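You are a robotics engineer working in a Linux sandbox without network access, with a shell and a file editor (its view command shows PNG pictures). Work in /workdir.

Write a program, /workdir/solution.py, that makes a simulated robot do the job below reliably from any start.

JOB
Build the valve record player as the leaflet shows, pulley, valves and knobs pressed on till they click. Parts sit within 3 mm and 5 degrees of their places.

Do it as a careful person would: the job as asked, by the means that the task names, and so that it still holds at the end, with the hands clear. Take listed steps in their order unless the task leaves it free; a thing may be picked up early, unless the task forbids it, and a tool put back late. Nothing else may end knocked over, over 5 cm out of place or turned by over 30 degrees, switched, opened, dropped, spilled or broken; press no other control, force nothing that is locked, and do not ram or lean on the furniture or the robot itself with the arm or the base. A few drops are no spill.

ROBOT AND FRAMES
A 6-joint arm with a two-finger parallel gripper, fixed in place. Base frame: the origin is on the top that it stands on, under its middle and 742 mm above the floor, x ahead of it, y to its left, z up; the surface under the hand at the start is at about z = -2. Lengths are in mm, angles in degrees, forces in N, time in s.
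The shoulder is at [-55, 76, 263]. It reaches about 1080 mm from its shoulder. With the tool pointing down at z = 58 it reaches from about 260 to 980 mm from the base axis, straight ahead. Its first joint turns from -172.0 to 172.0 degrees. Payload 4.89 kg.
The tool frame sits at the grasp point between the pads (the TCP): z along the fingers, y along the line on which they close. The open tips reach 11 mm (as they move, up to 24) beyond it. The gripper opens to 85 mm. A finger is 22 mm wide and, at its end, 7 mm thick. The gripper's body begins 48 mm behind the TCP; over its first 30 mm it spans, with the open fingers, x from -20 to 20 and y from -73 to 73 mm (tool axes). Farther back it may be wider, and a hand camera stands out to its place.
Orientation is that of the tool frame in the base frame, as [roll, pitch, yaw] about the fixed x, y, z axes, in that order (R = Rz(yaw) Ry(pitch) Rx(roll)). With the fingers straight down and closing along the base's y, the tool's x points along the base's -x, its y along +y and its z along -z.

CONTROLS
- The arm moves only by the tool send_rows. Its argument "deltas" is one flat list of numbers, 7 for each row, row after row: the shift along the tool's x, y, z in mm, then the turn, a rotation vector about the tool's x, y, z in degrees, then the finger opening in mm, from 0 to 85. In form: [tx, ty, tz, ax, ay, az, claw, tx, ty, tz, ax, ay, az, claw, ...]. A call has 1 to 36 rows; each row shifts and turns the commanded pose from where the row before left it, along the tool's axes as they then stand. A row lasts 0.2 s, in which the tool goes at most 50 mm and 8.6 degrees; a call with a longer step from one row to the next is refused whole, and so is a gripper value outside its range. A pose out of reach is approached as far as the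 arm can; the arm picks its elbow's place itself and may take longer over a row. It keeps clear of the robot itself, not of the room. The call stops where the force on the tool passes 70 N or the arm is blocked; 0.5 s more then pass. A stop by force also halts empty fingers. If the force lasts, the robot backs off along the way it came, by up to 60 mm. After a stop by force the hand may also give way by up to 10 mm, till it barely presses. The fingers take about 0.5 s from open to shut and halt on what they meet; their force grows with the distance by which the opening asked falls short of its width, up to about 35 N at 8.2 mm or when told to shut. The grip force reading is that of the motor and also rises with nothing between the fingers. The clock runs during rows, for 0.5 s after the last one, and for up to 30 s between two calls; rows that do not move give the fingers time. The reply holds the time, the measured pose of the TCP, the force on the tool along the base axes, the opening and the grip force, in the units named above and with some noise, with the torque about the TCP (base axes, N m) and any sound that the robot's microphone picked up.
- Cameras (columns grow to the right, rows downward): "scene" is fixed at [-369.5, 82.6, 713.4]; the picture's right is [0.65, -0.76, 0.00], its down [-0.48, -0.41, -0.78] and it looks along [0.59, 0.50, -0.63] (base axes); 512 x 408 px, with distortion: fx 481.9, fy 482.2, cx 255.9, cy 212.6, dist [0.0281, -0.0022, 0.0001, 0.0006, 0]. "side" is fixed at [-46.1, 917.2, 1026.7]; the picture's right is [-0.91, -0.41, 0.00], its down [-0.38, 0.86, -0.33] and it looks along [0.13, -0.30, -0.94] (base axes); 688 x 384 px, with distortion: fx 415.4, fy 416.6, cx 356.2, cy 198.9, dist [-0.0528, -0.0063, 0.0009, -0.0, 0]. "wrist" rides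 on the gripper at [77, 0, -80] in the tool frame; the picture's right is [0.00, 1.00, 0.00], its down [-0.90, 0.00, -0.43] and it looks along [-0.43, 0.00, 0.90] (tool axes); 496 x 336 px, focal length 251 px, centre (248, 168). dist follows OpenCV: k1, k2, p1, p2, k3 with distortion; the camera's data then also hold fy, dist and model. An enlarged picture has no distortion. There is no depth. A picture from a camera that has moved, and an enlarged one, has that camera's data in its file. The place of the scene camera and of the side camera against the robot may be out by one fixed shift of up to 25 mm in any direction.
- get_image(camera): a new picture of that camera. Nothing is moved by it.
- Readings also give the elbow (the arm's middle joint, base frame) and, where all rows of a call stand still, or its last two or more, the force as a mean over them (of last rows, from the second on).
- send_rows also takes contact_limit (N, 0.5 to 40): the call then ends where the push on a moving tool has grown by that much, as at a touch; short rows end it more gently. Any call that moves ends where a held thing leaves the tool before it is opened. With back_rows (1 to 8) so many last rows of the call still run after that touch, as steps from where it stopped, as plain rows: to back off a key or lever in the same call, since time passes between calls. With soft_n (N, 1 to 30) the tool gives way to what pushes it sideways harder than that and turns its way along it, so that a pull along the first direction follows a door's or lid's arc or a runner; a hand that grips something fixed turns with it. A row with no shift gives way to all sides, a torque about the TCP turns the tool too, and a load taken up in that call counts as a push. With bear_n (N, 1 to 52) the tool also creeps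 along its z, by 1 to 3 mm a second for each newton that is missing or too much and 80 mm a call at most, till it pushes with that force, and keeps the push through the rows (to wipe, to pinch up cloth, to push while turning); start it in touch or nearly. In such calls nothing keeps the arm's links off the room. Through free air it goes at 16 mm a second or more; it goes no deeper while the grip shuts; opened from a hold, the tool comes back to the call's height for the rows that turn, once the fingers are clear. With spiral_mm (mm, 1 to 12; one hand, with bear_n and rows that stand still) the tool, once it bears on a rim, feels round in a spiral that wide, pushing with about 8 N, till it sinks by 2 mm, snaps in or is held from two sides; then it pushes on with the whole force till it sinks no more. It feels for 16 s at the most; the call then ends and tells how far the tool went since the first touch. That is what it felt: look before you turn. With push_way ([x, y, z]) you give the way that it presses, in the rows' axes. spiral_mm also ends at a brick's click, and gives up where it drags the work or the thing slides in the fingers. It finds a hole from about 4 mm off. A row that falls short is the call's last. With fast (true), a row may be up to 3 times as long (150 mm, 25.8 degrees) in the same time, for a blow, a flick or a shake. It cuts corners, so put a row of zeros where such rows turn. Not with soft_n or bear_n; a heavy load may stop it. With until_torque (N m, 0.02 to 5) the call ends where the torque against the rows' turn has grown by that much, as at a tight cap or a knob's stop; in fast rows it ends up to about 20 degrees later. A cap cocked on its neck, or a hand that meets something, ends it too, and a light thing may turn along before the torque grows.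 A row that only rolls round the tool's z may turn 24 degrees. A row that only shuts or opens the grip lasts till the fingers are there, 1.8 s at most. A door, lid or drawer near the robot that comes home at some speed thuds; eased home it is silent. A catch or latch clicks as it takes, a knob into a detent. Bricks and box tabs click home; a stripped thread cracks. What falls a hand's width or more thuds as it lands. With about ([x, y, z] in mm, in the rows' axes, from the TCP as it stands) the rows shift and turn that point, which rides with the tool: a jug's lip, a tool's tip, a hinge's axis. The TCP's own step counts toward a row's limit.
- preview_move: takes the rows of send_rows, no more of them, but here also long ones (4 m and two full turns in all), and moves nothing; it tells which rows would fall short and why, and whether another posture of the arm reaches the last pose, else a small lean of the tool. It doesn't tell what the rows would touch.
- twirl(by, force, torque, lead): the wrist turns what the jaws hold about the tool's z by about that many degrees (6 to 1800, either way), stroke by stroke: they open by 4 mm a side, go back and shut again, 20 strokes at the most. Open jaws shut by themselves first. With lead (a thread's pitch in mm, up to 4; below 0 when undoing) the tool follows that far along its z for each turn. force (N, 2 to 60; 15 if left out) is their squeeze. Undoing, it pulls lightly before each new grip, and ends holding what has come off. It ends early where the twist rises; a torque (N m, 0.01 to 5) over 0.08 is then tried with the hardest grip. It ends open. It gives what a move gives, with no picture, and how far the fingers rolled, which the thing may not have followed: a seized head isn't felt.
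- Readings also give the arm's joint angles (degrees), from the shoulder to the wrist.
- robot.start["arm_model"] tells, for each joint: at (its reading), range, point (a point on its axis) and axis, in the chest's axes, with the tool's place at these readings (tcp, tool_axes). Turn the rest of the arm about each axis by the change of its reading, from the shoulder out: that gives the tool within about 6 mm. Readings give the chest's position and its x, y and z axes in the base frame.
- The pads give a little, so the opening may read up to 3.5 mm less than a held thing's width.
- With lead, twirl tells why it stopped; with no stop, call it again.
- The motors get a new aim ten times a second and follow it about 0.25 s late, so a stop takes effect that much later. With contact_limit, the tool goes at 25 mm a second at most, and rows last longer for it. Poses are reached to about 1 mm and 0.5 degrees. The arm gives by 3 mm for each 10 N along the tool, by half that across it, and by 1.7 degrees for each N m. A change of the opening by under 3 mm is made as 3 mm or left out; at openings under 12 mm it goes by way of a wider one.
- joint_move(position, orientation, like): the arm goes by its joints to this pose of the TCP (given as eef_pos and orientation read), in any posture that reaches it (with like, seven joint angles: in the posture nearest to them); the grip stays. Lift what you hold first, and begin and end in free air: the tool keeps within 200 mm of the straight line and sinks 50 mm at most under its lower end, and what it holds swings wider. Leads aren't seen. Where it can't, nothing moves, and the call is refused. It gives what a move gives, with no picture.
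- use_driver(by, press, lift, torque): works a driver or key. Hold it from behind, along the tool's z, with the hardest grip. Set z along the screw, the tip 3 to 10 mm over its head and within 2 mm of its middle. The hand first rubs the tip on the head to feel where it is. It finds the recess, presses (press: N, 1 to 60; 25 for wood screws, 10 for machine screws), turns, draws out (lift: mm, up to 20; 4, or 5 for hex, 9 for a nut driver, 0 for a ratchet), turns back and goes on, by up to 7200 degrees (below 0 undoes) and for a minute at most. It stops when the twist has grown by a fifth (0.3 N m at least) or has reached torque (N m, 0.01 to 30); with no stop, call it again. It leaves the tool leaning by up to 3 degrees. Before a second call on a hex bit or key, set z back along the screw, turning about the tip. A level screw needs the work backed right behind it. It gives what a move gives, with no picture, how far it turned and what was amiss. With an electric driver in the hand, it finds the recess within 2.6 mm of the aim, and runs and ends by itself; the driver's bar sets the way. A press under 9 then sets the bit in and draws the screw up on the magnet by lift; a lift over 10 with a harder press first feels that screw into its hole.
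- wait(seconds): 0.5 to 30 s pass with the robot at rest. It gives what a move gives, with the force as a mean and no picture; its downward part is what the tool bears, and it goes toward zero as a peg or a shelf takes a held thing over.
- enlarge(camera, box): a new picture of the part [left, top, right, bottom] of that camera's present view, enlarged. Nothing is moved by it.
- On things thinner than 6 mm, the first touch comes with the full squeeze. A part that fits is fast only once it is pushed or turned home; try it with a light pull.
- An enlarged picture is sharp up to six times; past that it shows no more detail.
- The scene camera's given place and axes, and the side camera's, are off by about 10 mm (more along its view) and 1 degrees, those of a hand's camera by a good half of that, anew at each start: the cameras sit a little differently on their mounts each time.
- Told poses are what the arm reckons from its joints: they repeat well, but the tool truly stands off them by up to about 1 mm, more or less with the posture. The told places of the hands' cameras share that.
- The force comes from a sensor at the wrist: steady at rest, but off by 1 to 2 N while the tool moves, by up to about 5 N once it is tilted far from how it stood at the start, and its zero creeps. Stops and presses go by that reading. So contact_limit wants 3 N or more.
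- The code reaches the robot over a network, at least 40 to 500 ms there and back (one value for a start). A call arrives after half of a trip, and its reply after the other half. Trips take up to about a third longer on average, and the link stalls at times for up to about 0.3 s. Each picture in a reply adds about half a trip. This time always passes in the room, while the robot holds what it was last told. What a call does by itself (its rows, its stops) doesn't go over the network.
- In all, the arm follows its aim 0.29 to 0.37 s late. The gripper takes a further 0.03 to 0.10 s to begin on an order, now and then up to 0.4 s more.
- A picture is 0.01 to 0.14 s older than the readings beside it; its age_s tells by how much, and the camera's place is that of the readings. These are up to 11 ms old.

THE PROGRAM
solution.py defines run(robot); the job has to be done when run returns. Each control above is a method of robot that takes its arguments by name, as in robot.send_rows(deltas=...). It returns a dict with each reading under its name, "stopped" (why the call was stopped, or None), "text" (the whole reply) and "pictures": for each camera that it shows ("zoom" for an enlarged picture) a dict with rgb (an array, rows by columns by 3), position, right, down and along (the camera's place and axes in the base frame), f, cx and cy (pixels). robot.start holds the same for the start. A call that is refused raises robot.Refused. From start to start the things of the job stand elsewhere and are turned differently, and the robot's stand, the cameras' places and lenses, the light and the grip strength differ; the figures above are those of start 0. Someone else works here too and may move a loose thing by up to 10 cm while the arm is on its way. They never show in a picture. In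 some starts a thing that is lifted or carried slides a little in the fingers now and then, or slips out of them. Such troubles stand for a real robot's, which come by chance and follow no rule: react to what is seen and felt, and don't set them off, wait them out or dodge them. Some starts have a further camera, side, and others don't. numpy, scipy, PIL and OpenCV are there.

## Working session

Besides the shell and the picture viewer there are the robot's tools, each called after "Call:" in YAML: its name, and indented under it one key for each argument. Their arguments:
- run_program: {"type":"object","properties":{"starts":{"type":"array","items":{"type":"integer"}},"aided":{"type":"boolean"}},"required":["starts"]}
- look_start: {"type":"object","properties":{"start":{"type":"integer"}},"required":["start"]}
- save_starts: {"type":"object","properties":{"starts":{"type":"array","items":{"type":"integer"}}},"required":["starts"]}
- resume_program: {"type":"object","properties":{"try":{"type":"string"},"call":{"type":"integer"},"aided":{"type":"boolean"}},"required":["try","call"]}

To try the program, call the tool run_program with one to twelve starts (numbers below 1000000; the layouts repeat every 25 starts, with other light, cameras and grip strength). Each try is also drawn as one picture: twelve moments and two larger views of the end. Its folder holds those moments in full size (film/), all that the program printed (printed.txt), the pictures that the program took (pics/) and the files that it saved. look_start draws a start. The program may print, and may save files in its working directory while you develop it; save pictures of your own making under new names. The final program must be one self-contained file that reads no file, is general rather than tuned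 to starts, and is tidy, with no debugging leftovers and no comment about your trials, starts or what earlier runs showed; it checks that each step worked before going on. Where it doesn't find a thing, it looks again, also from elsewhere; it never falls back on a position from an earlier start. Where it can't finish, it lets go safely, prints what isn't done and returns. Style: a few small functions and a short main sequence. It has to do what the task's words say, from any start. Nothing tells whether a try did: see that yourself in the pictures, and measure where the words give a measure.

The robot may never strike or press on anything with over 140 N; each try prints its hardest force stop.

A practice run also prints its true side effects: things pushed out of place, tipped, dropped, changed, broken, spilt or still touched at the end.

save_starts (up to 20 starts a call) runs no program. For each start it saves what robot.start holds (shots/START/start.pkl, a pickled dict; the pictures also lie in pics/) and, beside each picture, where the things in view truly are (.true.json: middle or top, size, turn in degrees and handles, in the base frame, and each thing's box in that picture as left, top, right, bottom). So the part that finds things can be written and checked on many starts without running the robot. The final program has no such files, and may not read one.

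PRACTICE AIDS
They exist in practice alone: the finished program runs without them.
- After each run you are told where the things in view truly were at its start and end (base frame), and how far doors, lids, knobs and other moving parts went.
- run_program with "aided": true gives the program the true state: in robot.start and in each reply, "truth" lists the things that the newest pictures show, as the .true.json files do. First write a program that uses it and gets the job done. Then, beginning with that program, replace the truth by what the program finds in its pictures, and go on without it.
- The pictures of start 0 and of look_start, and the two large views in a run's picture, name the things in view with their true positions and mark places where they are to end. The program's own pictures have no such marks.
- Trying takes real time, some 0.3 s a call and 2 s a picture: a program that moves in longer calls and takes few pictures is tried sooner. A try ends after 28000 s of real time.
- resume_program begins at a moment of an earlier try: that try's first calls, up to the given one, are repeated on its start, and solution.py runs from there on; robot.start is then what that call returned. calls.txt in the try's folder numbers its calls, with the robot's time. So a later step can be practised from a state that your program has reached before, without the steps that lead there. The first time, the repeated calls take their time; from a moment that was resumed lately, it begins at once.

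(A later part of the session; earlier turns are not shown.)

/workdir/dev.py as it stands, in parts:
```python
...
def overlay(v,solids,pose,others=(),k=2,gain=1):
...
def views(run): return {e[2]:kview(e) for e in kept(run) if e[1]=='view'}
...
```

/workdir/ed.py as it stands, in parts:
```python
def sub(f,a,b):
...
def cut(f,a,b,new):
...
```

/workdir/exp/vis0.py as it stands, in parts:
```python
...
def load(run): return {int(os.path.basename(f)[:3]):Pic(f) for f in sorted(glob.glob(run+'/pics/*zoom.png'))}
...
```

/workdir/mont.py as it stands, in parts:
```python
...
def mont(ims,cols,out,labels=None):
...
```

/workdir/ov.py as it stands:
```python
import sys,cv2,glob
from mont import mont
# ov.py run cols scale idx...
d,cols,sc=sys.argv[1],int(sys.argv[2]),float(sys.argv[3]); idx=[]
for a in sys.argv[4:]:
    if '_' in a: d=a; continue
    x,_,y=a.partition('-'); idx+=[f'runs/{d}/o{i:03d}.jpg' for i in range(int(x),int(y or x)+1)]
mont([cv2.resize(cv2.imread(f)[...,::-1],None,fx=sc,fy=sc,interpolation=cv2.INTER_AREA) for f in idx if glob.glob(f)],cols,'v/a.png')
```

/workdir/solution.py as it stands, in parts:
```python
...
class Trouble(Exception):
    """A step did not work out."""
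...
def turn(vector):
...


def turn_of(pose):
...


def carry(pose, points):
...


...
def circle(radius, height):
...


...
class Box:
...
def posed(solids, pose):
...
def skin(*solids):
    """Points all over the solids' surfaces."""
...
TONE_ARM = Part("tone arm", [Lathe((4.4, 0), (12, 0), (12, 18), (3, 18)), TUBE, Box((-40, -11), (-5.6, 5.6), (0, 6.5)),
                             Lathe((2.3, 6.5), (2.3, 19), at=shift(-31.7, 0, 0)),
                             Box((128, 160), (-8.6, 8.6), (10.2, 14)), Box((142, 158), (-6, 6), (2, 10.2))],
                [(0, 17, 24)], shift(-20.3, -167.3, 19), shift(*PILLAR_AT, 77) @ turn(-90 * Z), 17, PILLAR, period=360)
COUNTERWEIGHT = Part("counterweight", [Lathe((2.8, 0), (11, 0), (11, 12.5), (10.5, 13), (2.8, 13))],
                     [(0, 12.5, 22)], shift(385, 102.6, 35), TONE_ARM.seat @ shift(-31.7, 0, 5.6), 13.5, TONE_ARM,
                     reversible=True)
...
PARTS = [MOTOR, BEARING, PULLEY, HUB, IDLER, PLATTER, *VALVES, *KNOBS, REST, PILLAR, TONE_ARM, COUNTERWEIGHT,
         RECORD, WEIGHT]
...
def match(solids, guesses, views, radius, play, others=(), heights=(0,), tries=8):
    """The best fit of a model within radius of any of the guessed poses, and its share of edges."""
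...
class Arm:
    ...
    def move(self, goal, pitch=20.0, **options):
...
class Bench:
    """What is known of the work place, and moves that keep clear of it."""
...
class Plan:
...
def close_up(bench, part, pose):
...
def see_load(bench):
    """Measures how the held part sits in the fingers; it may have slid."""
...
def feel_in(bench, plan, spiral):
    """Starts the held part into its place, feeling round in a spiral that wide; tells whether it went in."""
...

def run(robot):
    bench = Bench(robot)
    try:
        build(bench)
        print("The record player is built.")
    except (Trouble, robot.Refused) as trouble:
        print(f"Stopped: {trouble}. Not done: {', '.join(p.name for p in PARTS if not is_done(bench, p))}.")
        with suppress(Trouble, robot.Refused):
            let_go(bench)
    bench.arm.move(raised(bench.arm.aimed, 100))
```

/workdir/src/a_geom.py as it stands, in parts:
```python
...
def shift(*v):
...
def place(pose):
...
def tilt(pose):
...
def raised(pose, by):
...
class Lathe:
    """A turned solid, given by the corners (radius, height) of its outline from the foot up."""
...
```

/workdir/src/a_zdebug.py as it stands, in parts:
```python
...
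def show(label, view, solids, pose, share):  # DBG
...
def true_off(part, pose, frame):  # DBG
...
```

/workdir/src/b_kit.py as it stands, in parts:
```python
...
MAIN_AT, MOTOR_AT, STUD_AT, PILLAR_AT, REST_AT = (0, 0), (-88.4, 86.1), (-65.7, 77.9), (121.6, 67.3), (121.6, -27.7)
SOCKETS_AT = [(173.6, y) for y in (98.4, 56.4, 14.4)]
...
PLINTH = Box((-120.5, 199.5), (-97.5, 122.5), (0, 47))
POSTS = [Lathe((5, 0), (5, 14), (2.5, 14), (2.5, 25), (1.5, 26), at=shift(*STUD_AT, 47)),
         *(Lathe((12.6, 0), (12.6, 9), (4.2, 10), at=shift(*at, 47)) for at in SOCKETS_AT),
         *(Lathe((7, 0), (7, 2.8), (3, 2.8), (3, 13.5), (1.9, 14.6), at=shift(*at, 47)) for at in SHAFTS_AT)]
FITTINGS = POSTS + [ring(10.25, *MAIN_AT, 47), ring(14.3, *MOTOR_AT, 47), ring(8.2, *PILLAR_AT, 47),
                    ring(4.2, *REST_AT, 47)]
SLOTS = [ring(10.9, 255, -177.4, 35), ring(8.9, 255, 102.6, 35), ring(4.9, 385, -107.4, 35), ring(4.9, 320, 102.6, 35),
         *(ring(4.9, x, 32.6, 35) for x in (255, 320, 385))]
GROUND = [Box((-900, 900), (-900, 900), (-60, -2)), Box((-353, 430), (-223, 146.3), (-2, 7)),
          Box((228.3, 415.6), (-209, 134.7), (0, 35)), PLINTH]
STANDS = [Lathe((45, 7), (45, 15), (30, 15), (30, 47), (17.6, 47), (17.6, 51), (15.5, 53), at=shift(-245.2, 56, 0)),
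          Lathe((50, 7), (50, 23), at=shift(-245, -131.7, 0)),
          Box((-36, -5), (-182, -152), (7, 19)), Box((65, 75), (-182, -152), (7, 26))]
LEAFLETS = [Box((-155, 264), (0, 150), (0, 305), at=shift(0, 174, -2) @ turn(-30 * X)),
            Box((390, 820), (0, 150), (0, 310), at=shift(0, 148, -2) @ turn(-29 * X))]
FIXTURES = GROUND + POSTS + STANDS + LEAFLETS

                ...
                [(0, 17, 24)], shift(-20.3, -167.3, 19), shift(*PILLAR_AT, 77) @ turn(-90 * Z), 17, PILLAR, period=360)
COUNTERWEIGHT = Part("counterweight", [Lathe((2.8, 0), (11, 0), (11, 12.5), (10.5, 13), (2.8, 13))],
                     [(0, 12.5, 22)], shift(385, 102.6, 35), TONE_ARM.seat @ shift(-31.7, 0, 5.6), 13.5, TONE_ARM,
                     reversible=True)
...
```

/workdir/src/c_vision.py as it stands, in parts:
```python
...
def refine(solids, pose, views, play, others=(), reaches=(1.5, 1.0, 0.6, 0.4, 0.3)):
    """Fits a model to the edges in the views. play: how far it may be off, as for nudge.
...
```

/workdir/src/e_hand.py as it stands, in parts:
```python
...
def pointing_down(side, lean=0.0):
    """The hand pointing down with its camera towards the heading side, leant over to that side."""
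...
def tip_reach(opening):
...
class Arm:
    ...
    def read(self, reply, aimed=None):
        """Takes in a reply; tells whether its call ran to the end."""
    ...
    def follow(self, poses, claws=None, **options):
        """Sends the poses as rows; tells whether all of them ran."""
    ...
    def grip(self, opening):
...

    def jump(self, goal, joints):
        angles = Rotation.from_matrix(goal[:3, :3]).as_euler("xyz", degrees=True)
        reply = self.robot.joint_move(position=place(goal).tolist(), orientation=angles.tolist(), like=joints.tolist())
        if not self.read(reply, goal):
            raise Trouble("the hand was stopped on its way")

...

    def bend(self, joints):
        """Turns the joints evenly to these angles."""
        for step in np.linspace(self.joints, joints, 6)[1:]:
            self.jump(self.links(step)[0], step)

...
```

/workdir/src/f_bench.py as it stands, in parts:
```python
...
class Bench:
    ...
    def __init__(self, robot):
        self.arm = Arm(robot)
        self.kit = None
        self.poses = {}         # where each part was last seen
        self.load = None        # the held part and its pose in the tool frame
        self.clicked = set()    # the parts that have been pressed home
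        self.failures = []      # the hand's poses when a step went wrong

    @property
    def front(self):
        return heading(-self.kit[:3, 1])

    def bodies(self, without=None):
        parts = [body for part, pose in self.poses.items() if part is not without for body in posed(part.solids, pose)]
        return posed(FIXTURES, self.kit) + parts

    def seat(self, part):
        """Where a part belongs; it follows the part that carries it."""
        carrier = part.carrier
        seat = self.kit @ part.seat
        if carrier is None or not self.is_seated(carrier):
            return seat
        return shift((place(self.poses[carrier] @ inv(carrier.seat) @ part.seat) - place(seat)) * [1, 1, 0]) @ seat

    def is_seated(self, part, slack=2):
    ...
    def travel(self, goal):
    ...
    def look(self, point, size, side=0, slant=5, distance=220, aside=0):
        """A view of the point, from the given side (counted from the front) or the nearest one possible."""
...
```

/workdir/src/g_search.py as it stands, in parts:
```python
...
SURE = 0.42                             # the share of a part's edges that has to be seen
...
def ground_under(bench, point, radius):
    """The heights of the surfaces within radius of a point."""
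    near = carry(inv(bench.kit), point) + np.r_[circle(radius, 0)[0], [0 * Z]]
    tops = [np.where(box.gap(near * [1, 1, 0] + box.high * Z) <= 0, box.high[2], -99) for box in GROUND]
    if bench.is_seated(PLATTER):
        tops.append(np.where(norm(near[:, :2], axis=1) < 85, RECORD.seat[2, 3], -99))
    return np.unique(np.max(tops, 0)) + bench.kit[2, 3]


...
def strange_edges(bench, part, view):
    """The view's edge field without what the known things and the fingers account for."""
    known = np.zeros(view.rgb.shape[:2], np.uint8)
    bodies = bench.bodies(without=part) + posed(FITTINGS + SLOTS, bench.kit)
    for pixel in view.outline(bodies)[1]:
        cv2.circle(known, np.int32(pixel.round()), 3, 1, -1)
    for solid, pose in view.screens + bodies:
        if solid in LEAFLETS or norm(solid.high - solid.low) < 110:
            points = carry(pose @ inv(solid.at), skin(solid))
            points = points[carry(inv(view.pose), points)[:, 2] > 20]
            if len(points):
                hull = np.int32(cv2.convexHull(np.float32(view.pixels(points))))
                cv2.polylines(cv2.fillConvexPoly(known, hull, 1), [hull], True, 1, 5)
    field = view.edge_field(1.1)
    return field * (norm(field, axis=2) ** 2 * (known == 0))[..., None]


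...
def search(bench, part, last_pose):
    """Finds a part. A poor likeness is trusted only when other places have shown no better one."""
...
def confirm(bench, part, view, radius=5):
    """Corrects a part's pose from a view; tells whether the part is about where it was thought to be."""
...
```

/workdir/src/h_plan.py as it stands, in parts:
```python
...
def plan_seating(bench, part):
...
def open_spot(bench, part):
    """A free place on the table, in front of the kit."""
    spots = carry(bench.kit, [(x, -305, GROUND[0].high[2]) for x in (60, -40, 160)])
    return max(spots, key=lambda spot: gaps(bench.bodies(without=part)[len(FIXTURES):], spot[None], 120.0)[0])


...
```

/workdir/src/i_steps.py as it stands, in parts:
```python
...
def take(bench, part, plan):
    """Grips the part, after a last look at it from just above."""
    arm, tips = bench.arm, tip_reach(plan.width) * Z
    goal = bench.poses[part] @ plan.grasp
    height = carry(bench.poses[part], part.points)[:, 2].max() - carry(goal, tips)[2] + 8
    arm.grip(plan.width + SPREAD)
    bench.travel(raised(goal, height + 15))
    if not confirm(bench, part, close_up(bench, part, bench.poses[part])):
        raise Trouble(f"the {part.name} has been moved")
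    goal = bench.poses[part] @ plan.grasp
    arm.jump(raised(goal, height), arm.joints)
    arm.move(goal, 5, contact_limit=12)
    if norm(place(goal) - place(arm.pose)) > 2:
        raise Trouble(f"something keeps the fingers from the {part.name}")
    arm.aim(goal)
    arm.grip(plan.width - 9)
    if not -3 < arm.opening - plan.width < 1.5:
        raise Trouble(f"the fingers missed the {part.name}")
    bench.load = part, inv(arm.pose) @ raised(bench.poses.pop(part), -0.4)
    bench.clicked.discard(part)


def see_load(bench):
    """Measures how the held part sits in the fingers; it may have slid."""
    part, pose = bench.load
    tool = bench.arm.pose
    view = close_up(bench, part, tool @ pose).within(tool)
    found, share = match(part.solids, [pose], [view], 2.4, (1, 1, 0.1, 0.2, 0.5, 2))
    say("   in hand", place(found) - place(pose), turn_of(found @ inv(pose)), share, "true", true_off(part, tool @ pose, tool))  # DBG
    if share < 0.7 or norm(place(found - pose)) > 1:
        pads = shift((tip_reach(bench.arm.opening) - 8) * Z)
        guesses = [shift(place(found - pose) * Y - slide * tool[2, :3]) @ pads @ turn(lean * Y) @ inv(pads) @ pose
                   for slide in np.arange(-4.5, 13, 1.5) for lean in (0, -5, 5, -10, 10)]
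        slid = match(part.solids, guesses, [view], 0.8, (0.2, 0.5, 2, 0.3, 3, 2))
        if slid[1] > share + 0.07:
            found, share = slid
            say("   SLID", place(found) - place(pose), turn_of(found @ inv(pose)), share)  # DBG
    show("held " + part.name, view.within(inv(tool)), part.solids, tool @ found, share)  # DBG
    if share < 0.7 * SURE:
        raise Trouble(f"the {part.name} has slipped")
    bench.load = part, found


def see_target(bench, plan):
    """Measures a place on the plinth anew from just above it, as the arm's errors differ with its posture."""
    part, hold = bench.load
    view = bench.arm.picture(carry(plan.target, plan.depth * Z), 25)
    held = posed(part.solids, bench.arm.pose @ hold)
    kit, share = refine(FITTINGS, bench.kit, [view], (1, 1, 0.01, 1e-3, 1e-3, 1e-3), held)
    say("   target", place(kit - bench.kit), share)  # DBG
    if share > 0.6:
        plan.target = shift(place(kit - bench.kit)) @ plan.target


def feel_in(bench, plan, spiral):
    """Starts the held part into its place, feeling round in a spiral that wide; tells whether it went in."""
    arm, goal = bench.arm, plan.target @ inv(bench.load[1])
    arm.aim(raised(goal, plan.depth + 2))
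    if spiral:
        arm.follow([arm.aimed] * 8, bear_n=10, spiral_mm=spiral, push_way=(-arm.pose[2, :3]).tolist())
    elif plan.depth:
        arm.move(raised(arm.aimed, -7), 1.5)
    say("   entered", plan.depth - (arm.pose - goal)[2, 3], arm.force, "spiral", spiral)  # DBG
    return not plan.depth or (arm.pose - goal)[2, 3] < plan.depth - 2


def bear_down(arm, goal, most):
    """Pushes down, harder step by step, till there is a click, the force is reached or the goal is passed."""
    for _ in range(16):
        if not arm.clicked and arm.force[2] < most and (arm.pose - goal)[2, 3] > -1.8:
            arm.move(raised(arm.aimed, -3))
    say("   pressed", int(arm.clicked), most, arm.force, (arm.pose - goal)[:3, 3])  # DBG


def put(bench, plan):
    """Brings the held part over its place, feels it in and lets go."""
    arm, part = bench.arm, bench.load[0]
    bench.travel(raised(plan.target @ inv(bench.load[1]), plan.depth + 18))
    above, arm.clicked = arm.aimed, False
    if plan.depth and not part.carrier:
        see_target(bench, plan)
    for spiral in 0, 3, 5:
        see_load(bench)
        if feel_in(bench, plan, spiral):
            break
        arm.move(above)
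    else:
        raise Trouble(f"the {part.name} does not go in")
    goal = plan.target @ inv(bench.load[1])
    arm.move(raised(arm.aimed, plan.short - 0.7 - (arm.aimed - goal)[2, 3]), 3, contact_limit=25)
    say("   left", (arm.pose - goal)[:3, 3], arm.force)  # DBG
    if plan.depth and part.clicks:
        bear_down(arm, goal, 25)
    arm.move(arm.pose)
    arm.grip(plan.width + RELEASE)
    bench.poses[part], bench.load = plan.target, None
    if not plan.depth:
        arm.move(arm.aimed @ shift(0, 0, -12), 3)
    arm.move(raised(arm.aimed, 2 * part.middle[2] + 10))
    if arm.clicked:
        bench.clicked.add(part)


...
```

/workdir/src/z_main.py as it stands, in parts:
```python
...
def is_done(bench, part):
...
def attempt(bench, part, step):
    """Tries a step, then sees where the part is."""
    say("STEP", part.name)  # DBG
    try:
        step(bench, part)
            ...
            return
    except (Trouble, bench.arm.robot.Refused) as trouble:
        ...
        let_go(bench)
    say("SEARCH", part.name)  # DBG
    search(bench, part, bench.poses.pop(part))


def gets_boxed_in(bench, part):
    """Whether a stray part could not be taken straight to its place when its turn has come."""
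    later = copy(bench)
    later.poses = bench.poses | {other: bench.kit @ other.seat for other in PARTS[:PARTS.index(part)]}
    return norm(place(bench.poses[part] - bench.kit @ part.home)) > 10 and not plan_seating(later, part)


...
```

```bash
cd /workdir && python3 - <<'E'
import pickle
kit,mount=pickle.load(open('/workdir/v/cal212.pkl','rb'))
open('/workdir/exp/cw.py','w').write(f'''

def setup(robot):
    first = robot.get_image(camera="wrist")
    robot.start.update({{k: v for k, v in first.items() if k not in robot.start or k == "pictures"}})
    bench = Bench(robot); arm = bench.arm
    arm.claw = 13.0
    bench.kit, bench.arm.mount = np.array({kit.tolist()}), np.array({mount.tolist()})
    bench.plinth = bench.kit
    k = PARTS.index(COUNTERWEIGHT)
    bench.poses = {{p: bench.kit @ (p.seat if i < k else p.home) for i, p in enumerate(PARTS)}}
    bench.clicked = set(p for p in PARTS if p.clicks)
    bench.poses.pop(COUNTERWEIGHT)
    bench.poses[TONE_ARM] = bench.kit @ shift(-0.39, -0.03, 0) @ TONE_ARM.seat
    return bench, arm
''')
open('/workdir/exp/cw1.py','w').write('''
def run(robot):
    bench, arm = setup(robot); part = COUNTERWEIGHT
    bench.load = part, inv(arm.pose) @ bench.kit @ shift(121.2, 99.7, 114.4)
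    plan = Plan(None, 22, bench.kit @ shift(121.21, 98.97, 82.6), 13.5, 0)
    above, t0 = arm.pose, plan.target
    for off in (0, 0), (0, -1), (0, 1), (0, -2), (2, 0):
        say("OFF", off)
        plan.target = t0 @ shift(*off, 0)
        see_load(bench)
        if feel_in(bench, plan, 0):
            goal = plan.target @ inv(bench.load[1])
            arm.move(raised(arm.aimed, plan.short - 0.7 - (arm.aimed - goal)[2, 3]), 3, contact_limit=25)
            say("   left", (arm.pose - goal)[:3, 3], arm.force)
        show("down", close_up(bench, part, arm.pose @ bench.load[1]), part.solids, arm.pose @ bench.load[1], 0)
        say("true", true_off(part, t0, bench.kit), true_off(TONE_ARM, bench.poses[TONE_ARM], bench.kit))
        arm.move(above)
''')
E
cat src/*.py exp/cw.py exp/cw1.py > solution.py; cat src/a_geom.py | sed -n '1,187p'; grep -n "kit" src/j_record.py
```

```text
"""Builds the valve record player in the leaflet's order.

The kit is described by simple solids. They are fitted to edges in the hand camera's pictures (to
find a part, to see how it sits in the fingers, to find its seat and to check the result), and they
are the obstacles when a grip or a viewpoint is chosen. Poses are 4 x 4 matrices in the base frame,
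lengths are in mm and angles in degrees.
"""
import re
from contextlib import contextmanager, suppress
from copy import copy
from dataclasses import dataclass
from functools import cached_property, lru_cache
from itertools import product

import cv2
import numpy as np
from numpy.linalg import inv, norm
from scipy.optimize import least_squares
from scipy.spatial.transform import Rotation

X, Y, Z = np.eye(3)


class Trouble(Exception):
    """A step did not work out."""


# ---------------------------------------------------------------- poses

def unit(v):
    return v / np.maximum(norm(v, axis=-1, keepdims=True), 1e-9)


def shift(*v):
    pose = np.eye(4)
    pose[:3, 3] = np.ravel(v)
    return pose


def turn(vector):
    pose = np.eye(4)
    pose[:3, :3] = cv2.Rodrigues(np.radians(np.asarray(vector, float)))[0]
    return pose


def turn_of(pose):
    return Rotation.from_matrix(pose[:3, :3]).as_rotvec(degrees=True)


def carry(pose, points):
    return np.asarray(points, float) @ pose[:3, :3].T + pose[:3, 3]


def place(pose):
    return pose[:3, 3]


def heading(v):
    return np.degrees(np.arctan2(v[1], v[0]))


def wrap(angle):
    return (angle + 180) % 360 - 180


def swing(a, b):
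    """The shortest turn that takes direction a to direction b, as a rotation vector."""
    axis = np.cross(a, b)
    return unit(axis if norm(axis) > 1e-6 else Y) * np.degrees(np.arctan2(norm(axis), a @ b))


def tilt(pose):
    return norm(swing(pose[:3, 2], Z))


def raised(pose, by):
    return shift(0, 0, by) @ pose


def nudge(pose, step):
    """The pose, shifted by step[:3] and turned about its own origin by step[3:], in base axes."""
    return shift(place(pose) + step[:3]) @ turn(step[3:6]) @ shift(-place(pose)) @ pose


# ---------------------------------------------------------------- solids

def line(a, b):
    count = int(np.clip(norm(b - a) / 1.2, 2, 200))
    along = (np.arange(count)[:, None] + 0.5) / count
    return a + along * (b - a), np.tile(unit(b - a), (count, 1))


def circle(radius, height):
    a = np.linspace(0, 2 * np.pi, 12 * int(np.clip(radius / 3 + 0.5, 1, 14)), endpoint=False)
    return np.c_[radius * np.cos(a), radius * np.sin(a), height + 0 * a], np.c_[-np.sin(a), np.cos(a), 0 * a]


class Lathe:
    """A turned solid, given by the corners (radius, height) of its outline from the foot up."""

    def __init__(self, *outline, at=np.eye(4)):
        self.r, self.z = np.array(outline, float).T
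        self.at = at
        self.low = np.array([-self.r.max(), -self.r.max(), self.z[0]])
        self.high = np.array([self.r.max(), self.r.max(), self.z[-1]])

    def gap(self, p):
        z = p[..., 2]
        radius = np.interp(np.clip(z, self.z[0] + 1e-3, self.z[-1] - 1e-3), self.z, self.r)
        return np.maximum(np.hypot(p[..., 0], p[..., 1]) - radius, np.maximum(self.z[0] - z, z - self.z[-1]))

    def edges(self, eye):
        for r, z in zip(self.r, self.z):
            yield circle(r, z)
        for r0, z0, r1, z1 in zip(self.r, self.z, self.r[1:], self.z[1:]):
            if z1 - z0 > 2:
                cosine = (r0 + (eye[2] - z0) * (r1 - r0) / (z1 - z0)) / max(np.hypot(*eye[:2]), 1e-6)
                for side in (-1, 1) if abs(cosine) < 1 else ():
                    a = np.arctan2(eye[1], eye[0]) + side * np.arccos(cosine)
                    out = np.array([np.cos(a), np.sin(a), 0])
                    yield line(r0 * out + z0 * Z, r1 * out + z1 * Z)


class Ball(Lathe):
    def __init__(self, radius, at):
        angles = np.radians(np.arange(-89.9, 90, 22.47))
        super().__init__(*radius * np.c_[np.cos(angles), np.sin(angles)], at=at)

    def edges(self, eye):
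        radius, facing = self.r.max(), turn(swing(Z, unit(eye)))
        height = min(radius ** 2 / norm(eye), radius)
        yield [carry(facing, vectors) for vectors in circle(np.sqrt(radius ** 2 - height ** 2), height)]


class Box:
    def __init__(self, xs, ys, zs, at=np.eye(4)):
        self.low, self.high = np.sort(np.array([xs, ys, zs], float)).T
        self.at = at

    def gap(self, p):
        return np.maximum(self.low - p, p - self.high).max(-1)

    def edges(self, eye):
        for corner in product((0, 1), repeat=3):
            start = np.where(corner, self.high, self.low)
            for axis in np.eye(3)[np.equal(corner, 0)]:
                yield line(start, start + axis * (self.high - self.low))


def posed(solids, pose):
    return [(solid, pose @ solid.at) for solid in solids]


@lru_cache(None)
def skin(*solids):
    """Points all over the solids' surfaces."""
    found = []
    for solid in solids:
        if isinstance(solid, Box):
            counts = np.minimum((solid.high - solid.low) // 4 + 2, 8).astype(int)
            points = np.array(list(product(*map(np.linspace, solid.low, solid.high, counts))))
            points = points[solid.gap(points) > -0.01]
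        else:
            between = np.arange(solid.z[0] + 4.1, solid.z[-1], 8)
            rings = zip(np.r_[solid.r, np.interp(between, solid.z, solid.r)], np.r_[solid.z, between])
            points = np.concatenate([circle(r, z)[0][::3] for r, z in rings])
        found.append(carry(solid.at, points))
    return np.concatenate(found)


def gaps(bodies, points, far=12.0):
    """How far each point lies outside the nearest of the posed solids, up to far."""
    flat = points.reshape(-1, 3)
    result = np.full(len(flat), far)
    corners = np.array(list(product(*zip(flat.min(0), flat.max(0)))))
    for solid, pose in bodies:
        back = inv(pose)
        hull = carry(back, corners)
        if (hull.min(0) < solid.high + far).all() and (hull.max(0) > solid.low - far).all():
            result = np.minimum(result, solid.gap(carry(back, flat)))
    return result.reshape(points.shape[:-1])


def in_sight(points, eye, bodies):
    depths = np.r_[0.4, 0.8, 1.3, 2, 3, 4.5, 6:30:2, 30:130:4]
    rays = points[:, None] + depths[:, None] * unit(eye - points)[:, None]
    return gaps(bodies, rays, 0.0).min(1) > -0.04
24:    bench.travel(bench.kit @ shift(120, -100, 330) @ pointing_down(-90))
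44:        if carry(goal, hand_skin(32))[:, 2].min() > bench.kit[2, 3] and hand_is_clear(goal, 32, others, 0):
```

Call:
resume_program:
  try: "040_start212"
  call: 1355
  aided: true

```text
start 212: the program ran to its end; ended at 1529 s after 35 calls; force stops 0; side effects: rp balance is still touched; picture: runs/042_start212/film.png
truly, at the start (base frame, mm): main bearing middle [-1.0, 491.0, 22.0], turned -141.0 degrees; spindle hub middle [85.0, 519.0, 32.0], turned 84.0 degrees; drive motor middle [54.0, 366.0, 60.0], turned -84.0 degrees; vinyl single middle [223.0, 954.0, 48.0], turned -84.0 degrees; idler wheel middle [116.0, 438.0, 41.0], turned -84.0 degrees; arm pillar middle [325.0, 462.0, 49.0], turned -84.0 degrees; platter middle [36.0, 933.0, 34.0], turned -84.0 degrees; record weight middle [201.0, 317.0, 45.0], turned -84.0 degrees; tone arm middle [33.0, 645.0, 29.0], turned 6.0 degrees; arm rest middle [332.0, 397.0, 50.0], turned -84.0 degrees; counterweight middle [340.0, 333.0, 42.0], turned -84.0 degrees; motor pulley middle [61.0, 301.0, 41.0], turned -84.0 degrees; radio valve middle [255.0, 454.0, 58.0], turned -84.0 degrees; radio valve middle [263.0, 390.0, 58.0], turned -84.0 degrees; radio valve middle [270.0, 325.0, 58.0], turned -84.0 degrees; control knob middle [186.0, 446.0, 43.0], turned -84.0 degrees
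truly, at the end (base frame, mm): main bearing middle [195.0, 705.0, 40.0], turned -150.0 degrees; spindle hub middle [195.0, 705.0, 65.0], turned 174.0 degrees; drive motor middle [271.0, 802.0, 48.0], turned -60.0 degrees; vinyl single middle [223.0, 954.0, 48.0], turned -84.0 degrees; idler wheel middle [265.0, 778.0, 67.0], turned -39.0 degrees; arm pillar middle [276.0, 591.0, 61.0], turned -22.0 degrees; platter middle [196.0, 705.0, 74.0], turned -173.0 degrees; record weight middle [201.0, 317.0, 45.0], turned -84.0 degrees; tone arm middle [216.0, 585.0, 87.0], turned -85.0 degrees; arm rest middle [181.0, 580.0, 62.0], turned -86.0 degrees; counterweight middle [307.0, 594.0, 123.0], turned -83.0 degrees; motor pulley middle [271.0, 802.0, 67.0], turned -47.0 degrees; radio valve middle [312.0, 543.0, 80.0], turned -84.0 degrees; radio valve middle [271.0, 538.0, 80.0], turned -83.0 degrees; radio valve middle [229.0, 533.0, 80.0], turned -83.0 degrees; control knob middle [185.0, 528.0, 58.0], turned -86.0 degrees
```

```bash
cd /workdir && cp old/final_040.py solution.py; grep -v -E "view" runs/042_start212/log.txt | grep -E "OFF|aim|entered|left|true|SLID" | cut -c1-130; python3 ov.py 042_start212 4 0.7 1-10
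```

```text
1479.5 OFF (0, 0)
1479.5    in hand [0.09 0.15 0.  ] [ 0. -0. -0.] 0.71 true (-0.8 -0.7 0.7) tilt 0
1482.0       aim [-0.22 -0.23 -0.1 ]
1484.2    entered 4.8 [-0.4  0.6 -0.2] spiral 0
1486.3    left [0.32 0.23 0.1 ] [-0.4  0.2  1.8]
1486.3 true (0.8 2.5 -0.9) tilt 0 (0.3 1.7 0.7) tilt 1
1488.4 OFF (0, -1)
1488.4    in hand [-0.14 -0.07  0.01] [-0.   -0.02  0.  ] 0.78 true (-1.8 -1.1 0.7) tilt 0
1494.5       aim [ 0.15  0.01 -0.09]
1496.8    entered 2.81 [2.3 1.  4.4] spiral 0
1498.8    left [ 0.25 -0.01  0.19] [1.1 0.  3. ]
1498.8 true (0.6 0.5 0.1) tilt 0 (-0.8 0.8 -0.3) tilt 0
1501.0 OFF (0, 1)
1501.0    in hand [ 0.1  -0.04  0.01] [ 0.  0. -0.] 0.7 true (-1.8 -0.8 0.6) tilt 0
1501.0    SLID [-0.82  0.02  0.97] [-0.01 -0.69 -0.  ] 0.88
1504.8       aim [-0.16 -0.34  0.29]
1507.0    entered 4.99 [-0.5  0.1 -0.1] spiral 0
1509.1    left [-0.04 -0.16 -0.59] [-0.3  0.2  0.7]
1509.1 true (0.7 1.5 0.1) tilt 1 (-0.8 0.8 -0.3) tilt 0
1511.3 OFF (0, -2)
1511.3    in hand [-0.51  0.3   0.  ] [-0.01 -0.02 -0.01] 0.9 true (-1.4 -0.6 -0.2) tilt 0
1513.2       aim [ 0.1  -0.13  0.3 ]
1515.4    entered 2.7 [1.3 0.1 4.1] spiral 0
1517.4    left [0.9  0.83 4.3 ] [ 2.1  0.3 11.3]
1517.4 true (0.5 -0.5 7.1) tilt 27 (-0.3 4.8 10.7) tilt 9
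1519.6 OFF (2, 0)
1519.6    in hand [-0.64 -0.08 -0.  ] [ 0. -0.  0.] 0.48 true (0.0 -1.1 -2.1) tilt 28
1522.0       aim [ 0.06 -0.28  0.2 ]
1524.2    entered 5.3 [-0.1  0.4  0. ] spiral 0
1526.2    left [1.54 1.08 3.7 ] [2.8 0.9 9.8]
1526.2 true (1.7 1.4 6.1) tilt 26 (-1.5 2.9 6.7) tilt 6
```

View /workdir/v/a.png

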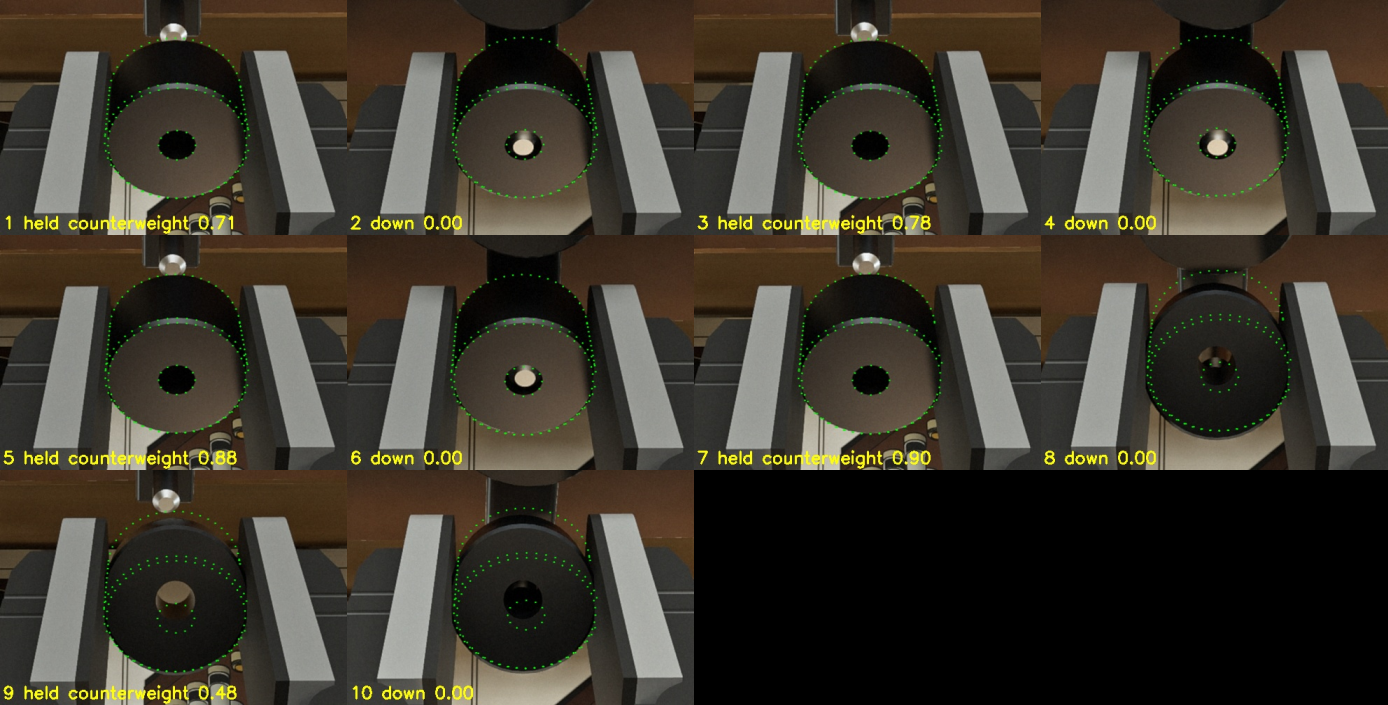

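```bash
cd /workdir && cat > t.py <<'E'
from dev import *
models={'old':COUNTERWEIGHT.solids}
for c,h,r in ((.7,13,2.8),(1,13,2.8),(.7,13,2.7),(.7,14,2.7),(.7,12,2.7)):
    models[c,h,r]=[Lathe((r,0),(11-c,0),(11,c),(11,h-c),(11-c,h),(r,h))]
models['top']=[Lathe((2.7,0),(11,0),(11,12.3),(10.3,13),(2.7,13))]
res={k:[] for k in models}; ims=[]
for run in sorted(glob.glob('runs/036_*')):
    V=[v for v in views(run[5:]).values() if v.label in('counterweight','held counterweight') and v.share>.5 and tilt(v.fit)<3]
    if len(V)<4: continue
    for k,m in models.items():
        res[k].append([refine(m,v.fit,[v],(1,1,.1,.1,.1,1))[1] for v in V[-3:]]+[(refine(m,v.fit,[v],(2,2,2,.1,.1,1))[0]-v.fit)[2,3] for v in V[-3:]])
    if len(ims)<4: ims+=[overlay(v,models['old'],v.fit,k=2,gain=1.5)[:,150:850] for v in V[-3:-1]]
for k,r in res.items(): print(k,np.mean(r,0).round(2),np.std(r,0).round(2)[3:])
mont(ims,2,'v/a.png')
E
python3 t.py
```

```text
old [ 0.81  0.8   0.86 -0.6  -0.21 -0.15] [0.16 0.21 0.14]
(0.7, 13, 2.8) [ 0.8   0.79  0.85 -0.    0.4   0.3 ] [0.09 0.18 0.14]
(1, 13, 2.8) [ 0.58  0.56  0.63 -0.06  0.27  0.46] [0.13 0.18 0.15]
(0.7, 13, 2.7) [0.81 0.79 0.85 0.04 0.43 0.35] [0.09 0.18 0.16]
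(0.7, 14, 2.7) [ 0.67  0.69  0.76 -0.89 -0.51 -0.56] [0.12 0.16 0.17]
(0.7, 12, 2.7) [0.67 0.57 0.68 0.57 0.82 1.02] [0.12 0.29 0.14]
top [ 0.8   0.75  0.8  -0.39 -0.08  0.09] [0.12 0.2  0.17]
```

```bash
cd /workdir && cat > t.py <<'E'
from dev import *
new=[Lathe((2.7,0),(10.3,0),(11,.7),(11,12.3),(10.3,13),(2.7,13))]
r=[]
for run in sorted(glob.glob('runs/03[246]_*')):
    for v in views(run[5:]).values():
        if v.label=='held counterweight' and v.share>.5 and tilt(v.fit)<3:
            p=refine(new,v.fit,[v],(2,2,2,.1,.1,1))[0]; q=refine(new,v.fit,[v],(1,1,.1,.1,.1,1))[0]
            r.append(np.r_[v.hand[:3,:3].T@place(p-v.fit),v.hand[:3,:3].T@place(q-v.fit)])
print(len(r),np.mean(r,0).round(2),np.std(r,0).round(2))
E
python3 t.py; cat ed.py; grep -n "aim(" src/*.py; sed -n 1,60p src/j_record.py
```

```text
24 [ 0.34 -0.02 -0.48 -0.04 -0.01 -0.  ] [0.14 0.05 0.18 0.06 0.06 0.  ]
def sub(f,a,b):
    f='/workdir/src/'+f; s=open(f).read(); assert s.count(a)==1,(f,a,s.count(a)); open(f,'w').write(s.replace(a,b))
def cut(f,a,b,new):
    f='/workdir/src/'+f; s=open(f).read(); i=s.index(a); j=s.index(b,i) if b else len(s); open(f,'w').write(s[:i]+new+s[j:])
src/e_hand.py:154:    def aim(self, goal):
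src/i_steps.py:23:    arm.aim(goal)
src/i_steps.py:66:    arm.aim(raised(goal, plan.depth + 2))
src/i_steps.py:119:    arm.aim(raised(top, 8))
src/i_steps.py:140:        arm.aim(goal)
src/j_record.py:57:    arm.aim(goal @ shift(0, 0, -30))
src/j_record.py:78:    arm.aim(raised(goal, 6))
src/j_record.py:106:    arm.aim(goal @ shift(0, 0, -16))
src/j_record.py:113:    arm.aim(raised(boss, 5))
src/j_record.py:129:    arm.aim(raised(start, 4))
src/z_main.py:59:        arm.aim(cheeks)


# ---------------------------------------------------------------- the record
# It is too wide for the fingers, so they pinch its rim by the faces, with the hand almost level.

def pinch(skew, lean=0):
    """The tool's pose at the rim's +x side; skew turns the hand in the record's plane, lean lifts the wrist."""
    return shift(87.5, 0, 1) @ turn(skew * Z) @ turn(-(90 + lean) * Y) @ shift(0, 0, 14 - tip_reach(2)) @ turn(-90 * Z)


def tipped(pose, pivot, angle):
    """The record with its +x side lifted, resting on an edge at x = -pivot."""
    return pose @ shift(-pivot, 0, 0) @ turn(-angle * Y) @ shift(pivot, 0, 0)


def face_up(pose):
    return shift(place(pose)) @ turn(swing(Z, pose[:3, 2]))


@contextmanager
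def wrist_turned_over(bench):
    """Puts the wrist into the posture that keeps it above a level hand, and back afterwards."""
    arm = bench.arm
    bench.travel(bench.kit @ shift(120, -100, 330) @ pointing_down(-90))
    upright = arm.joints
    arm.bend(np.r_[upright[:4], upright[4] - 100, -90, -90])
    level = arm.pose
    try:
        yield
    finally:
        if bench.load:
            let_go(bench)
        bench.travel(level)
        arm.bend(upright)


def choose_pinch(bench):
    """The squarest pinch that the hand has room for: the tool's pose and its skew."""
    record, bodies, others = face_up(bench.poses[RECORD]), bench.bodies(), bench.bodies(without=RECORD)
    ways = sorted(product(range(-15, 46, 15), range(0, 20, 2)), key=lambda way: abs(way[0]) / 5 + way[1])
    for (skew, lean), side in product(ways, sorted(range(-75, 120, 3), key=abs)):
        goal = tipped(record @ turn((bench.front + 26 + side - skew) * Z), 30, lean / 2.6) @ pinch(skew, lean)
        way_down = (raised(goal @ shift(0, 0, -30), height) for height in (0, 20, 50))
        if carry(goal, hand_skin(32))[:, 2].min() > bench.kit[2, 3] and hand_is_clear(goal, 32, others, 0):
            if all(hand_is_clear(tool, 32, bodies, 0) for tool in way_down) and bench.route(goal, reserve=15):
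                say("record", skew, lean, side)  # DBG
                return goal, skew
    raise Trouble("the record lies where the hand cannot take it")


def take_record(bench):
    """Slides one finger under the rim; as the hand shuts, that finger tips the record up a little."""
    arm = bench.arm
    arm.grip(32)
    goal, skew = choose_pinch(bench)
    bench.travel(raised(goal @ shift(0, 0, -30), 15))
    arm.aim(goal @ shift(0, 0, -30))
    if not arm.move(goal, 5, contact_limit=8):
        raise Trouble("something keeps the fingers from the record")
    arm.grip(0)
```

```bash
cd /workdir && cp -r src old/src_040 && cat > t.py <<'E'
from ed import *
sub('b_kit.py','''[Lathe((2.8, 0), (11, 0), (11, 12.5), (10.5, 13), (2.8, 13))],
                     [(0, 12.5, 22)], shift(385, 102.6, 35), TONE_ARM.seat @ shift(-31.7, 0, 5.6), 13.5, TONE_ARM,''','''[Lathe((2.7, 0), (10.3, 0), (11, 0.7), (11, 12.3), (10.3, 13), (2.7, 13))],
                     [(0, 12.5, 22)], shift(385, 102.6, 35), TONE_ARM.seat @ shift(-32, 0, 6), 13, TONE_ARM,''')
cut('e_hand.py','    def jump(self','    def bend(self','''    def jump(self, goal, joints=None):
        """Goes by the joints to a pose close by, through free air; that is more exact than rows are."""
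        angles = Rotation.from_matrix(goal[:3, :3]).as_euler("xyz", degrees=True)
        like = self.joints if joints is None else joints
        reply = self.robot.joint_move(position=place(goal).tolist(), orientation=angles.tolist(), like=like.tolist())
        if not self.read(reply, goal):
            raise Trouble("the hand was stopped on its way")
        say("      aim", place(goal) - place(self.pose))  # DBG

''')
sub('i_steps.py','arm.jump(raised(goal, height), arm.joints)','arm.jump(raised(goal, height))')
sub('i_steps.py','for lean in (0, -5, 5, -10, 10)]','for lean in (0, -5, 5, -10, 10, -18, 18, -28, 28)]')
sub('i_steps.py','''    if share < 0.7 * SURE:
        raise Trouble(f"the {part.name} has slipped")
    bench.load = part, found
''','''    bench.load = part, found
    if share < 0.7 * SURE or tilt(inv(pose) @ found) > 15:
        raise Trouble(f"the {part.name} has slipped")
''')
cut('i_steps.py','def feel_in','def bear_down','''def ways_in(part):
    """Offsets and spiral widths to try in turn. The tone arm tips up under a spiral, so its pin is pecked for."""
    if part.carrier is TONE_ARM:
        return [(offset, 0) for offset in (0 * Z, *circle(0.9, 0)[0][::3], *circle(1.7, 0)[0][::2])]
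    return [(0 * Z, spiral) for spiral in (0, 3, 5)]


def feel_in(bench, plan, offset, spiral):
    """Starts the held part into its place, feeling round in a spiral that wide; tells whether it went in."""
    arm, (part, hold) = bench.arm, bench.load
    goal = shift(offset) @ plan.target @ inv(hold)
    arm.jump(raised(goal, plan.depth + 2))
    if spiral:
        arm.follow([arm.aimed] * 8, bear_n=10, spiral_mm=spiral, push_way=(-arm.pose[2, :3]).tolist())
    elif plan.depth:
        arm.move(raised(arm.aimed, -7), 1.5)
    say("   entered", plan.depth - (arm.pose - goal)[2, 3], arm.force, "spiral", spiral)  # DBG
    return not plan.depth or plan.depth - (arm.pose - goal)[2, 3] > (2 if part.clicks else 3.6)


''')
sub('i_steps.py','''    for spiral in 0, 3, 5:
        see_load(bench)
        if feel_in(bench, plan, spiral):''','''    for way in ways_in(part):
        see_load(bench)
        if feel_in(bench, plan, *way):''')
sub('i_steps.py','''    kit, share = refine(FITTINGS, bench.kit, [view], (1, 1, 0.01, 1e-3, 1e-3, 1e-3), held)
    say("   target", place(kit - bench.kit), share)  # DBG
    if share > 0.6:
        plan.target = shift(place(kit - bench.kit)) @ plan.target''','''    plinth, share = refine(FITTINGS, bench.plinth, [view], (1, 1, 0.01, 1e-3, 1e-3, 1e-3), held)
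    say("   target", place(plinth - bench.plinth), share)  # DBG
    if share > 0.6:
        plan.target = shift(place(plinth - bench.plinth)) @ plan.target''')
sub('f_bench.py','''        self.kit = None
''','''        self.kit = None
        self.drift = np.eye(4)  # how far the plinth has been nudged from its place in the kit
''')
sub('f_bench.py','''    def bodies(self, without=None):''','''    @property
    def plinth(self):
        return self.kit @ self.drift

    def bodies(self, without=None):''')
sub('f_bench.py','return posed(FIXTURES, self.kit) + parts','return posed(FIXTURES, self.kit) + posed(DECK, self.plinth) + parts')
sub('f_bench.py','seat = self.kit @ part.seat','seat = self.plinth @ part.seat')
sub('b_kit.py','''          Box((228.3, 415.6), (-209, 134.7), (0, 35)), PLINTH]''','''          Box((228.3, 415.6), (-209, 134.7), (0, 35))]''')
sub('b_kit.py','FIXTURES = GROUND + POSTS + STANDS + LEAFLETS','FIXTURES, DECK = GROUND + STANDS + LEAFLETS, [PLINTH] + POSTS')
sub('g_search.py','for box in GROUND]','for box in GROUND + [PLINTH]]')
sub('g_search.py','posed(FITTINGS + SLOTS, bench.kit)','posed(FITTINGS, bench.plinth) + posed(SLOTS, bench.kit)')
sub('h_plan.py','[len(FIXTURES):]','[len(FIXTURES + DECK):]')
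sub('z_main.py','{other: bench.kit @ other.seat','{other: bench.plinth @ other.seat')
sub('z_main.py','''    say("SEARCH", part.name)  # DBG
    search(bench, part, bench.poses.pop(part))''','''    say("SEARCH", part.name)  # DBG
    last_pose = bench.poses.pop(part)
    with suppress(Trouble):
        follow_plinth(bench)
    search(bench, part, last_pose)''')
open('src/f_bench.py','a').write('''

def match_plinth(bench, aboard, views):
    """The plinth's pose from views of it and of the parts aboard, and how much better that fits than the known one."""
    solids = [copy(solid) for part in aboard for solid in part.solids]
    for solid, seat in zip(solids, (part.seat for part in aboard for _ in part.solids)):
        solid.at = seat @ solid.at
    solids, others = solids + FITTINGS + [PLINTH], posed(GROUND, bench.kit)
    guesses = [bench.plinth @ turn(yaw * Z) for yaw in np.arange(-6, 6.1, 0.5)]
    pose, share = match(solids, guesses, views, 16, (4, 4, 0.01, 1e-3, 1e-3, 2), others, tries=3)
    say("   plinth", place(inv(bench.plinth) @ pose), turn_of(pose @ inv(bench.plinth)), share)  # DBG
    for view in views: show("plinth", view, solids, pose, share)  # DBG
    return pose, share - refine(solids, bench.plinth, views, (0.3, 0.3, 0.01, 1e-3, 1e-3, 0.1), others, (0.5, 0.3))[1]


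def follow_plinth(bench):
    """The plinth stands loose. If it has been nudged, its pose and the poses of the parts on it are corrected."""
    aboard = [part for part in PARTS if bench.is_seated(part)]
    views = [bench.look(carry(bench.plinth, (x, 12, 47)), 100, 90, 5, 290) for x in (140, -60)]
    pose, gain = match_plinth(bench, aboard, views)
    move = pose @ inv(bench.plinth)
    say("   gain", gain)  # DBG
    if gain > 0.02 and norm(carry(pose - bench.plinth, skin(PLINTH)), axis=1).max() > 1.5:
        bench.drift = inv(bench.kit) @ pose
        bench.poses |= {part: move @ bench.poses[part] for part in aboard}
        say("   PLINTH MOVED")  # DBG
''')
E
python3 t.py; sed -i 's/arm\.aim(/arm.jump(/' src/*.py; sed -i 's/^    bench.plinth = bench.kit$//' exp/cw.py
cat > exp/cw1.py <<'E'

def tr():
    ts = _STATE["arm"].robot.get_image(camera="scene").get("truth", [])
    say("TRUTH", [(t["name"][-5:], t["centre"][:2]) for t in ts if t["name"] in ("spindle hub", "radio valve", "motor pulley", "control knob")])
def run(robot):
    bench, arm = setup(robot); part = COUNTERWEIGHT
    bench.load = part, inv(arm.pose) @ bench.kit @ shift(121.2, 99.7, 114.1)
    plan = Plan(None, 22, bench.seat(part), 13, 0)
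    _seat = plan_seating
    for k, off in enumerate([(0, -2), (0, 2), (2, 0), (-1.5, -1.5)]):
        say("OFF", off)
        if k:
            plan = plan_seating(bench, part); take(bench, part, plan)
        plan.target = shift(bench.kit[:3, :2] @ off) @ plan.target
        put(bench, plan)
        say("OK", confirm(bench, part, close_up(bench, part, bench.poses[part])), is_done(bench, part))
    tr(); follow_plinth(bench)
    for at, way in ((-135, -70), (12, 0)), ((150, -114), (0, 18)):
        arm.grip(0)
        g = bench.plinth @ shift(*at, 38 + tip_reach(0)) @ pointing_down(0 if way[1] else -90)
        bench.travel(g); arm.move(shift(bench.kit[:3, :2] @ way) @ g, 2); say("PUSH", arm.force); arm.move(g)
        tr(); follow_plinth(bench); say("DRIFT", [carry(bench.plinth, (*at, 0))[:2] for at in [MAIN_AT, MOTOR_AT] + SOCKETS_AT])
E
cat src/*.py exp/cw.py exp/cw1.py > solution.py
```

```text
(no output)
```

Call:
resume_program:
  try: "040_start212"
  call: 1355
  aided: true

```text
start 212: the program ran to its end; ended at 1736 s after 138 calls; force stops 0; side effects: none; picture: runs/043_start212/film.png
truly, at the start (base frame, mm): main bearing middle [-1.0, 491.0, 22.0], turned -141.0 degrees; spindle hub middle [85.0, 519.0, 32.0], turned 84.0 degrees; drive motor middle [54.0, 366.0, 60.0], turned -84.0 degrees; vinyl single middle [223.0, 954.0, 48.0], turned -84.0 degrees; idler wheel middle [116.0, 438.0, 41.0], turned -84.0 degrees; arm pillar middle [325.0, 462.0, 49.0], turned -84.0 degrees; platter middle [36.0, 933.0, 34.0], turned -84.0 degrees; record weight middle [201.0, 317.0, 45.0], turned -84.0 degrees; tone arm middle [33.0, 645.0, 29.0], turned 6.0 degrees; arm rest middle [332.0, 397.0, 50.0], turned -84.0 degrees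; counterweight middle [340.0, 333.0, 42.0], turned -84.0 degrees; motor pulley middle [61.0, 301.0, 41.0], turned -84.0 degrees; radio valve middle [255.0, 454.0, 58.0], turned -84.0 degrees; radio valve middle [263.0, 390.0, 58.0], turned -84.0 degrees; radio valve middle [270.0, 325.0, 58.0], turned -84.0 degrees; control knob middle [186.0, 446.0, 43.0], turned -84.0 degrees
truly, at the end (base frame, mm): spindle hub middle [199.0, 703.0, 65.0], turned 176.0 degrees; drive motor middle [272.0, 803.0, 48.0], turned -58.0 degrees; vinyl single middle [223.0, 954.0, 48.0], turned -84.0 degrees; idler wheel middle [266.0, 779.0, 67.0], turned -36.0 degrees; arm pillar middle [284.0, 592.0, 61.0], turned -24.0 degrees; platter middle [200.0, 704.0, 74.0], turned -171.0 degrees; record weight middle [201.0, 317.0, 45.0], turned -84.0 degrees; tone arm middle [224.0, 583.0, 87.0], turned -81.0 degrees; arm rest middle [190.0, 578.0, 61.0], turned -83.0 degrees; counterweight middle [315.0, 597.0, 90.0], turned -160.0 degrees; motor pulley middle [272.0, 803.0, 67.0], turned -45.0 degrees; radio valve middle [323.0, 546.0, 80.0], turned -81.0 degrees; radio valve middle [281.0, 539.0, 80.0], turned -81.0 degrees; radio valve middle [240.0, 533.0, 80.0], turned -81.0 degrees; control knob middle [196.0, 526.0, 58.0], turned -84.0 degrees; control knob middle [154.0, 520.0, 58.0], turned -81.0 degrees
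```

```bash
cd /workdir && cp old/final_040.py solution.py; grep -v -E "view" runs/043_start212/log.txt | grep -E "OFF|entered|left|OK|plinth|gain|PUSH|TRUTH|DRIFT|MOVED" | sed 's/array//g'| cut -c1-200; python3 ov.py 043_start212 3 1.2 $(grep "view.*plinth" runs/043_start212/log.txt | awk '{print $3}')
```

```text
1479.5 OFF (0, -2)
1488.8    entered 2.6 [0.9 0.3 4.4] spiral 0
1494.5    entered 3.3 [1.8 1.  3.9] spiral 0
1500.2    entered 2.49 [ 0.4 -0.2  5.4] spiral 0
1505.9    entered 2.29 [0.8 0.4 5.5] spiral 0
1511.5    entered 2.48 [1.  0.1 5.3] spiral 0
1517.3    entered 3.88 [1.7 0.2 3.2] spiral 0
1519.1    left [2.29 0.04 3.52] [-0.3 -1.   9.4]
1523.8 OK True True
1523.8 OFF (0, 2)
1546.0    entered 5.29 [-0.3  0.3 -0.4] spiral 0
1547.8    left [ 0.15 -0.28 -0.39] [-0.6  0.2 -0.1]
1552.5 OK True True
1552.5 OFF (2, 0)
1572.6    entered 5.0 [-0.5  0.4 -0.4] spiral 0
1574.5    left [ 0.27 -0.33 -0.4 ] [-0.6  0.1  1. ]
1579.1 OK True False
1579.1 OFF (-1.5, -1.5)
1599.2    entered 2.6 [1.2 0.5 5.7] spiral 0
1604.9    entered 3.09 [0.6 0.7 4.4] spiral 0
1610.6    entered 2.69 [1.7 0.5 5.8] spiral 0
1616.6    entered 2.38 [0.9 0.4 5.2] spiral 0
1622.4    entered 3.68 [2.6 1.2 3.2] spiral 0
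1624.2    left [-0.06 -1.09 -0.18] [1.2 0.8 1.7]
1628.9 OK True True
1628.9 TRUTH [('ulley', [271.0, 802.0]), ('valve', [312.0, 543.0]), ('valve', [271.0, 538.0]), ('valve', [229.0, 533.0]), (' knob', [185.0, 528.0]), (' knob', [142.0, 523.0])]
1638.8    plinth [-0.24  0.22 -0.  ] [-0.    0.   -0.01] 0.56
1638.8    gain 0.02
1677.0 PUSH [-4.4 12.3  0.1]
1678.5 TRUTH [('e hub', [195.0, 702.0]), ('ulley', [270.0, 799.0]), ('valve', [314.0, 540.0]), ('valve', [273.0, 535.0]), ('valve', [231.0, 530.0]), (' knob', [187.0, 525.0]), (' knob', [145.0, 519.0]
1688.3    plinth [ 2.94  0.01 -0.  ] [-0.   -0.    0.63] 0.58
1688.3    gain 0.28
1688.3    PLINTH MOVED
1688.3 DRIFT [([193.71, 700.83]), ([268.15, 799.25]), ([312.92, 540.81]), ([271.24, 535.59]), ([229.57, 530.37])]
1725.8 PUSH [-9.4 -4.9  5.7]
1727.2 TRUTH [('e hub', [199.0, 703.0]), ('ulley', [272.0, 803.0]), ('valve', [323.0, 546.0]), ('valve', [281.0, 539.0]), ('valve', [240.0, 533.0]), (' knob', [196.0, 526.0]), (' knob', [154.0, 520.0]
1735.5    plinth [-1.56  4.45 -0.  ] [-0.   -0.    1.49] 0.59
1735.5    gain 0.38
1735.5    PLINTH MOVED
1735.5 DRIFT [([197.93, 702.93]), ([269.79, 803.25]), ([321.26, 546.06]), ([279.73, 539.76]), ([238.21, 533.46])]
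```

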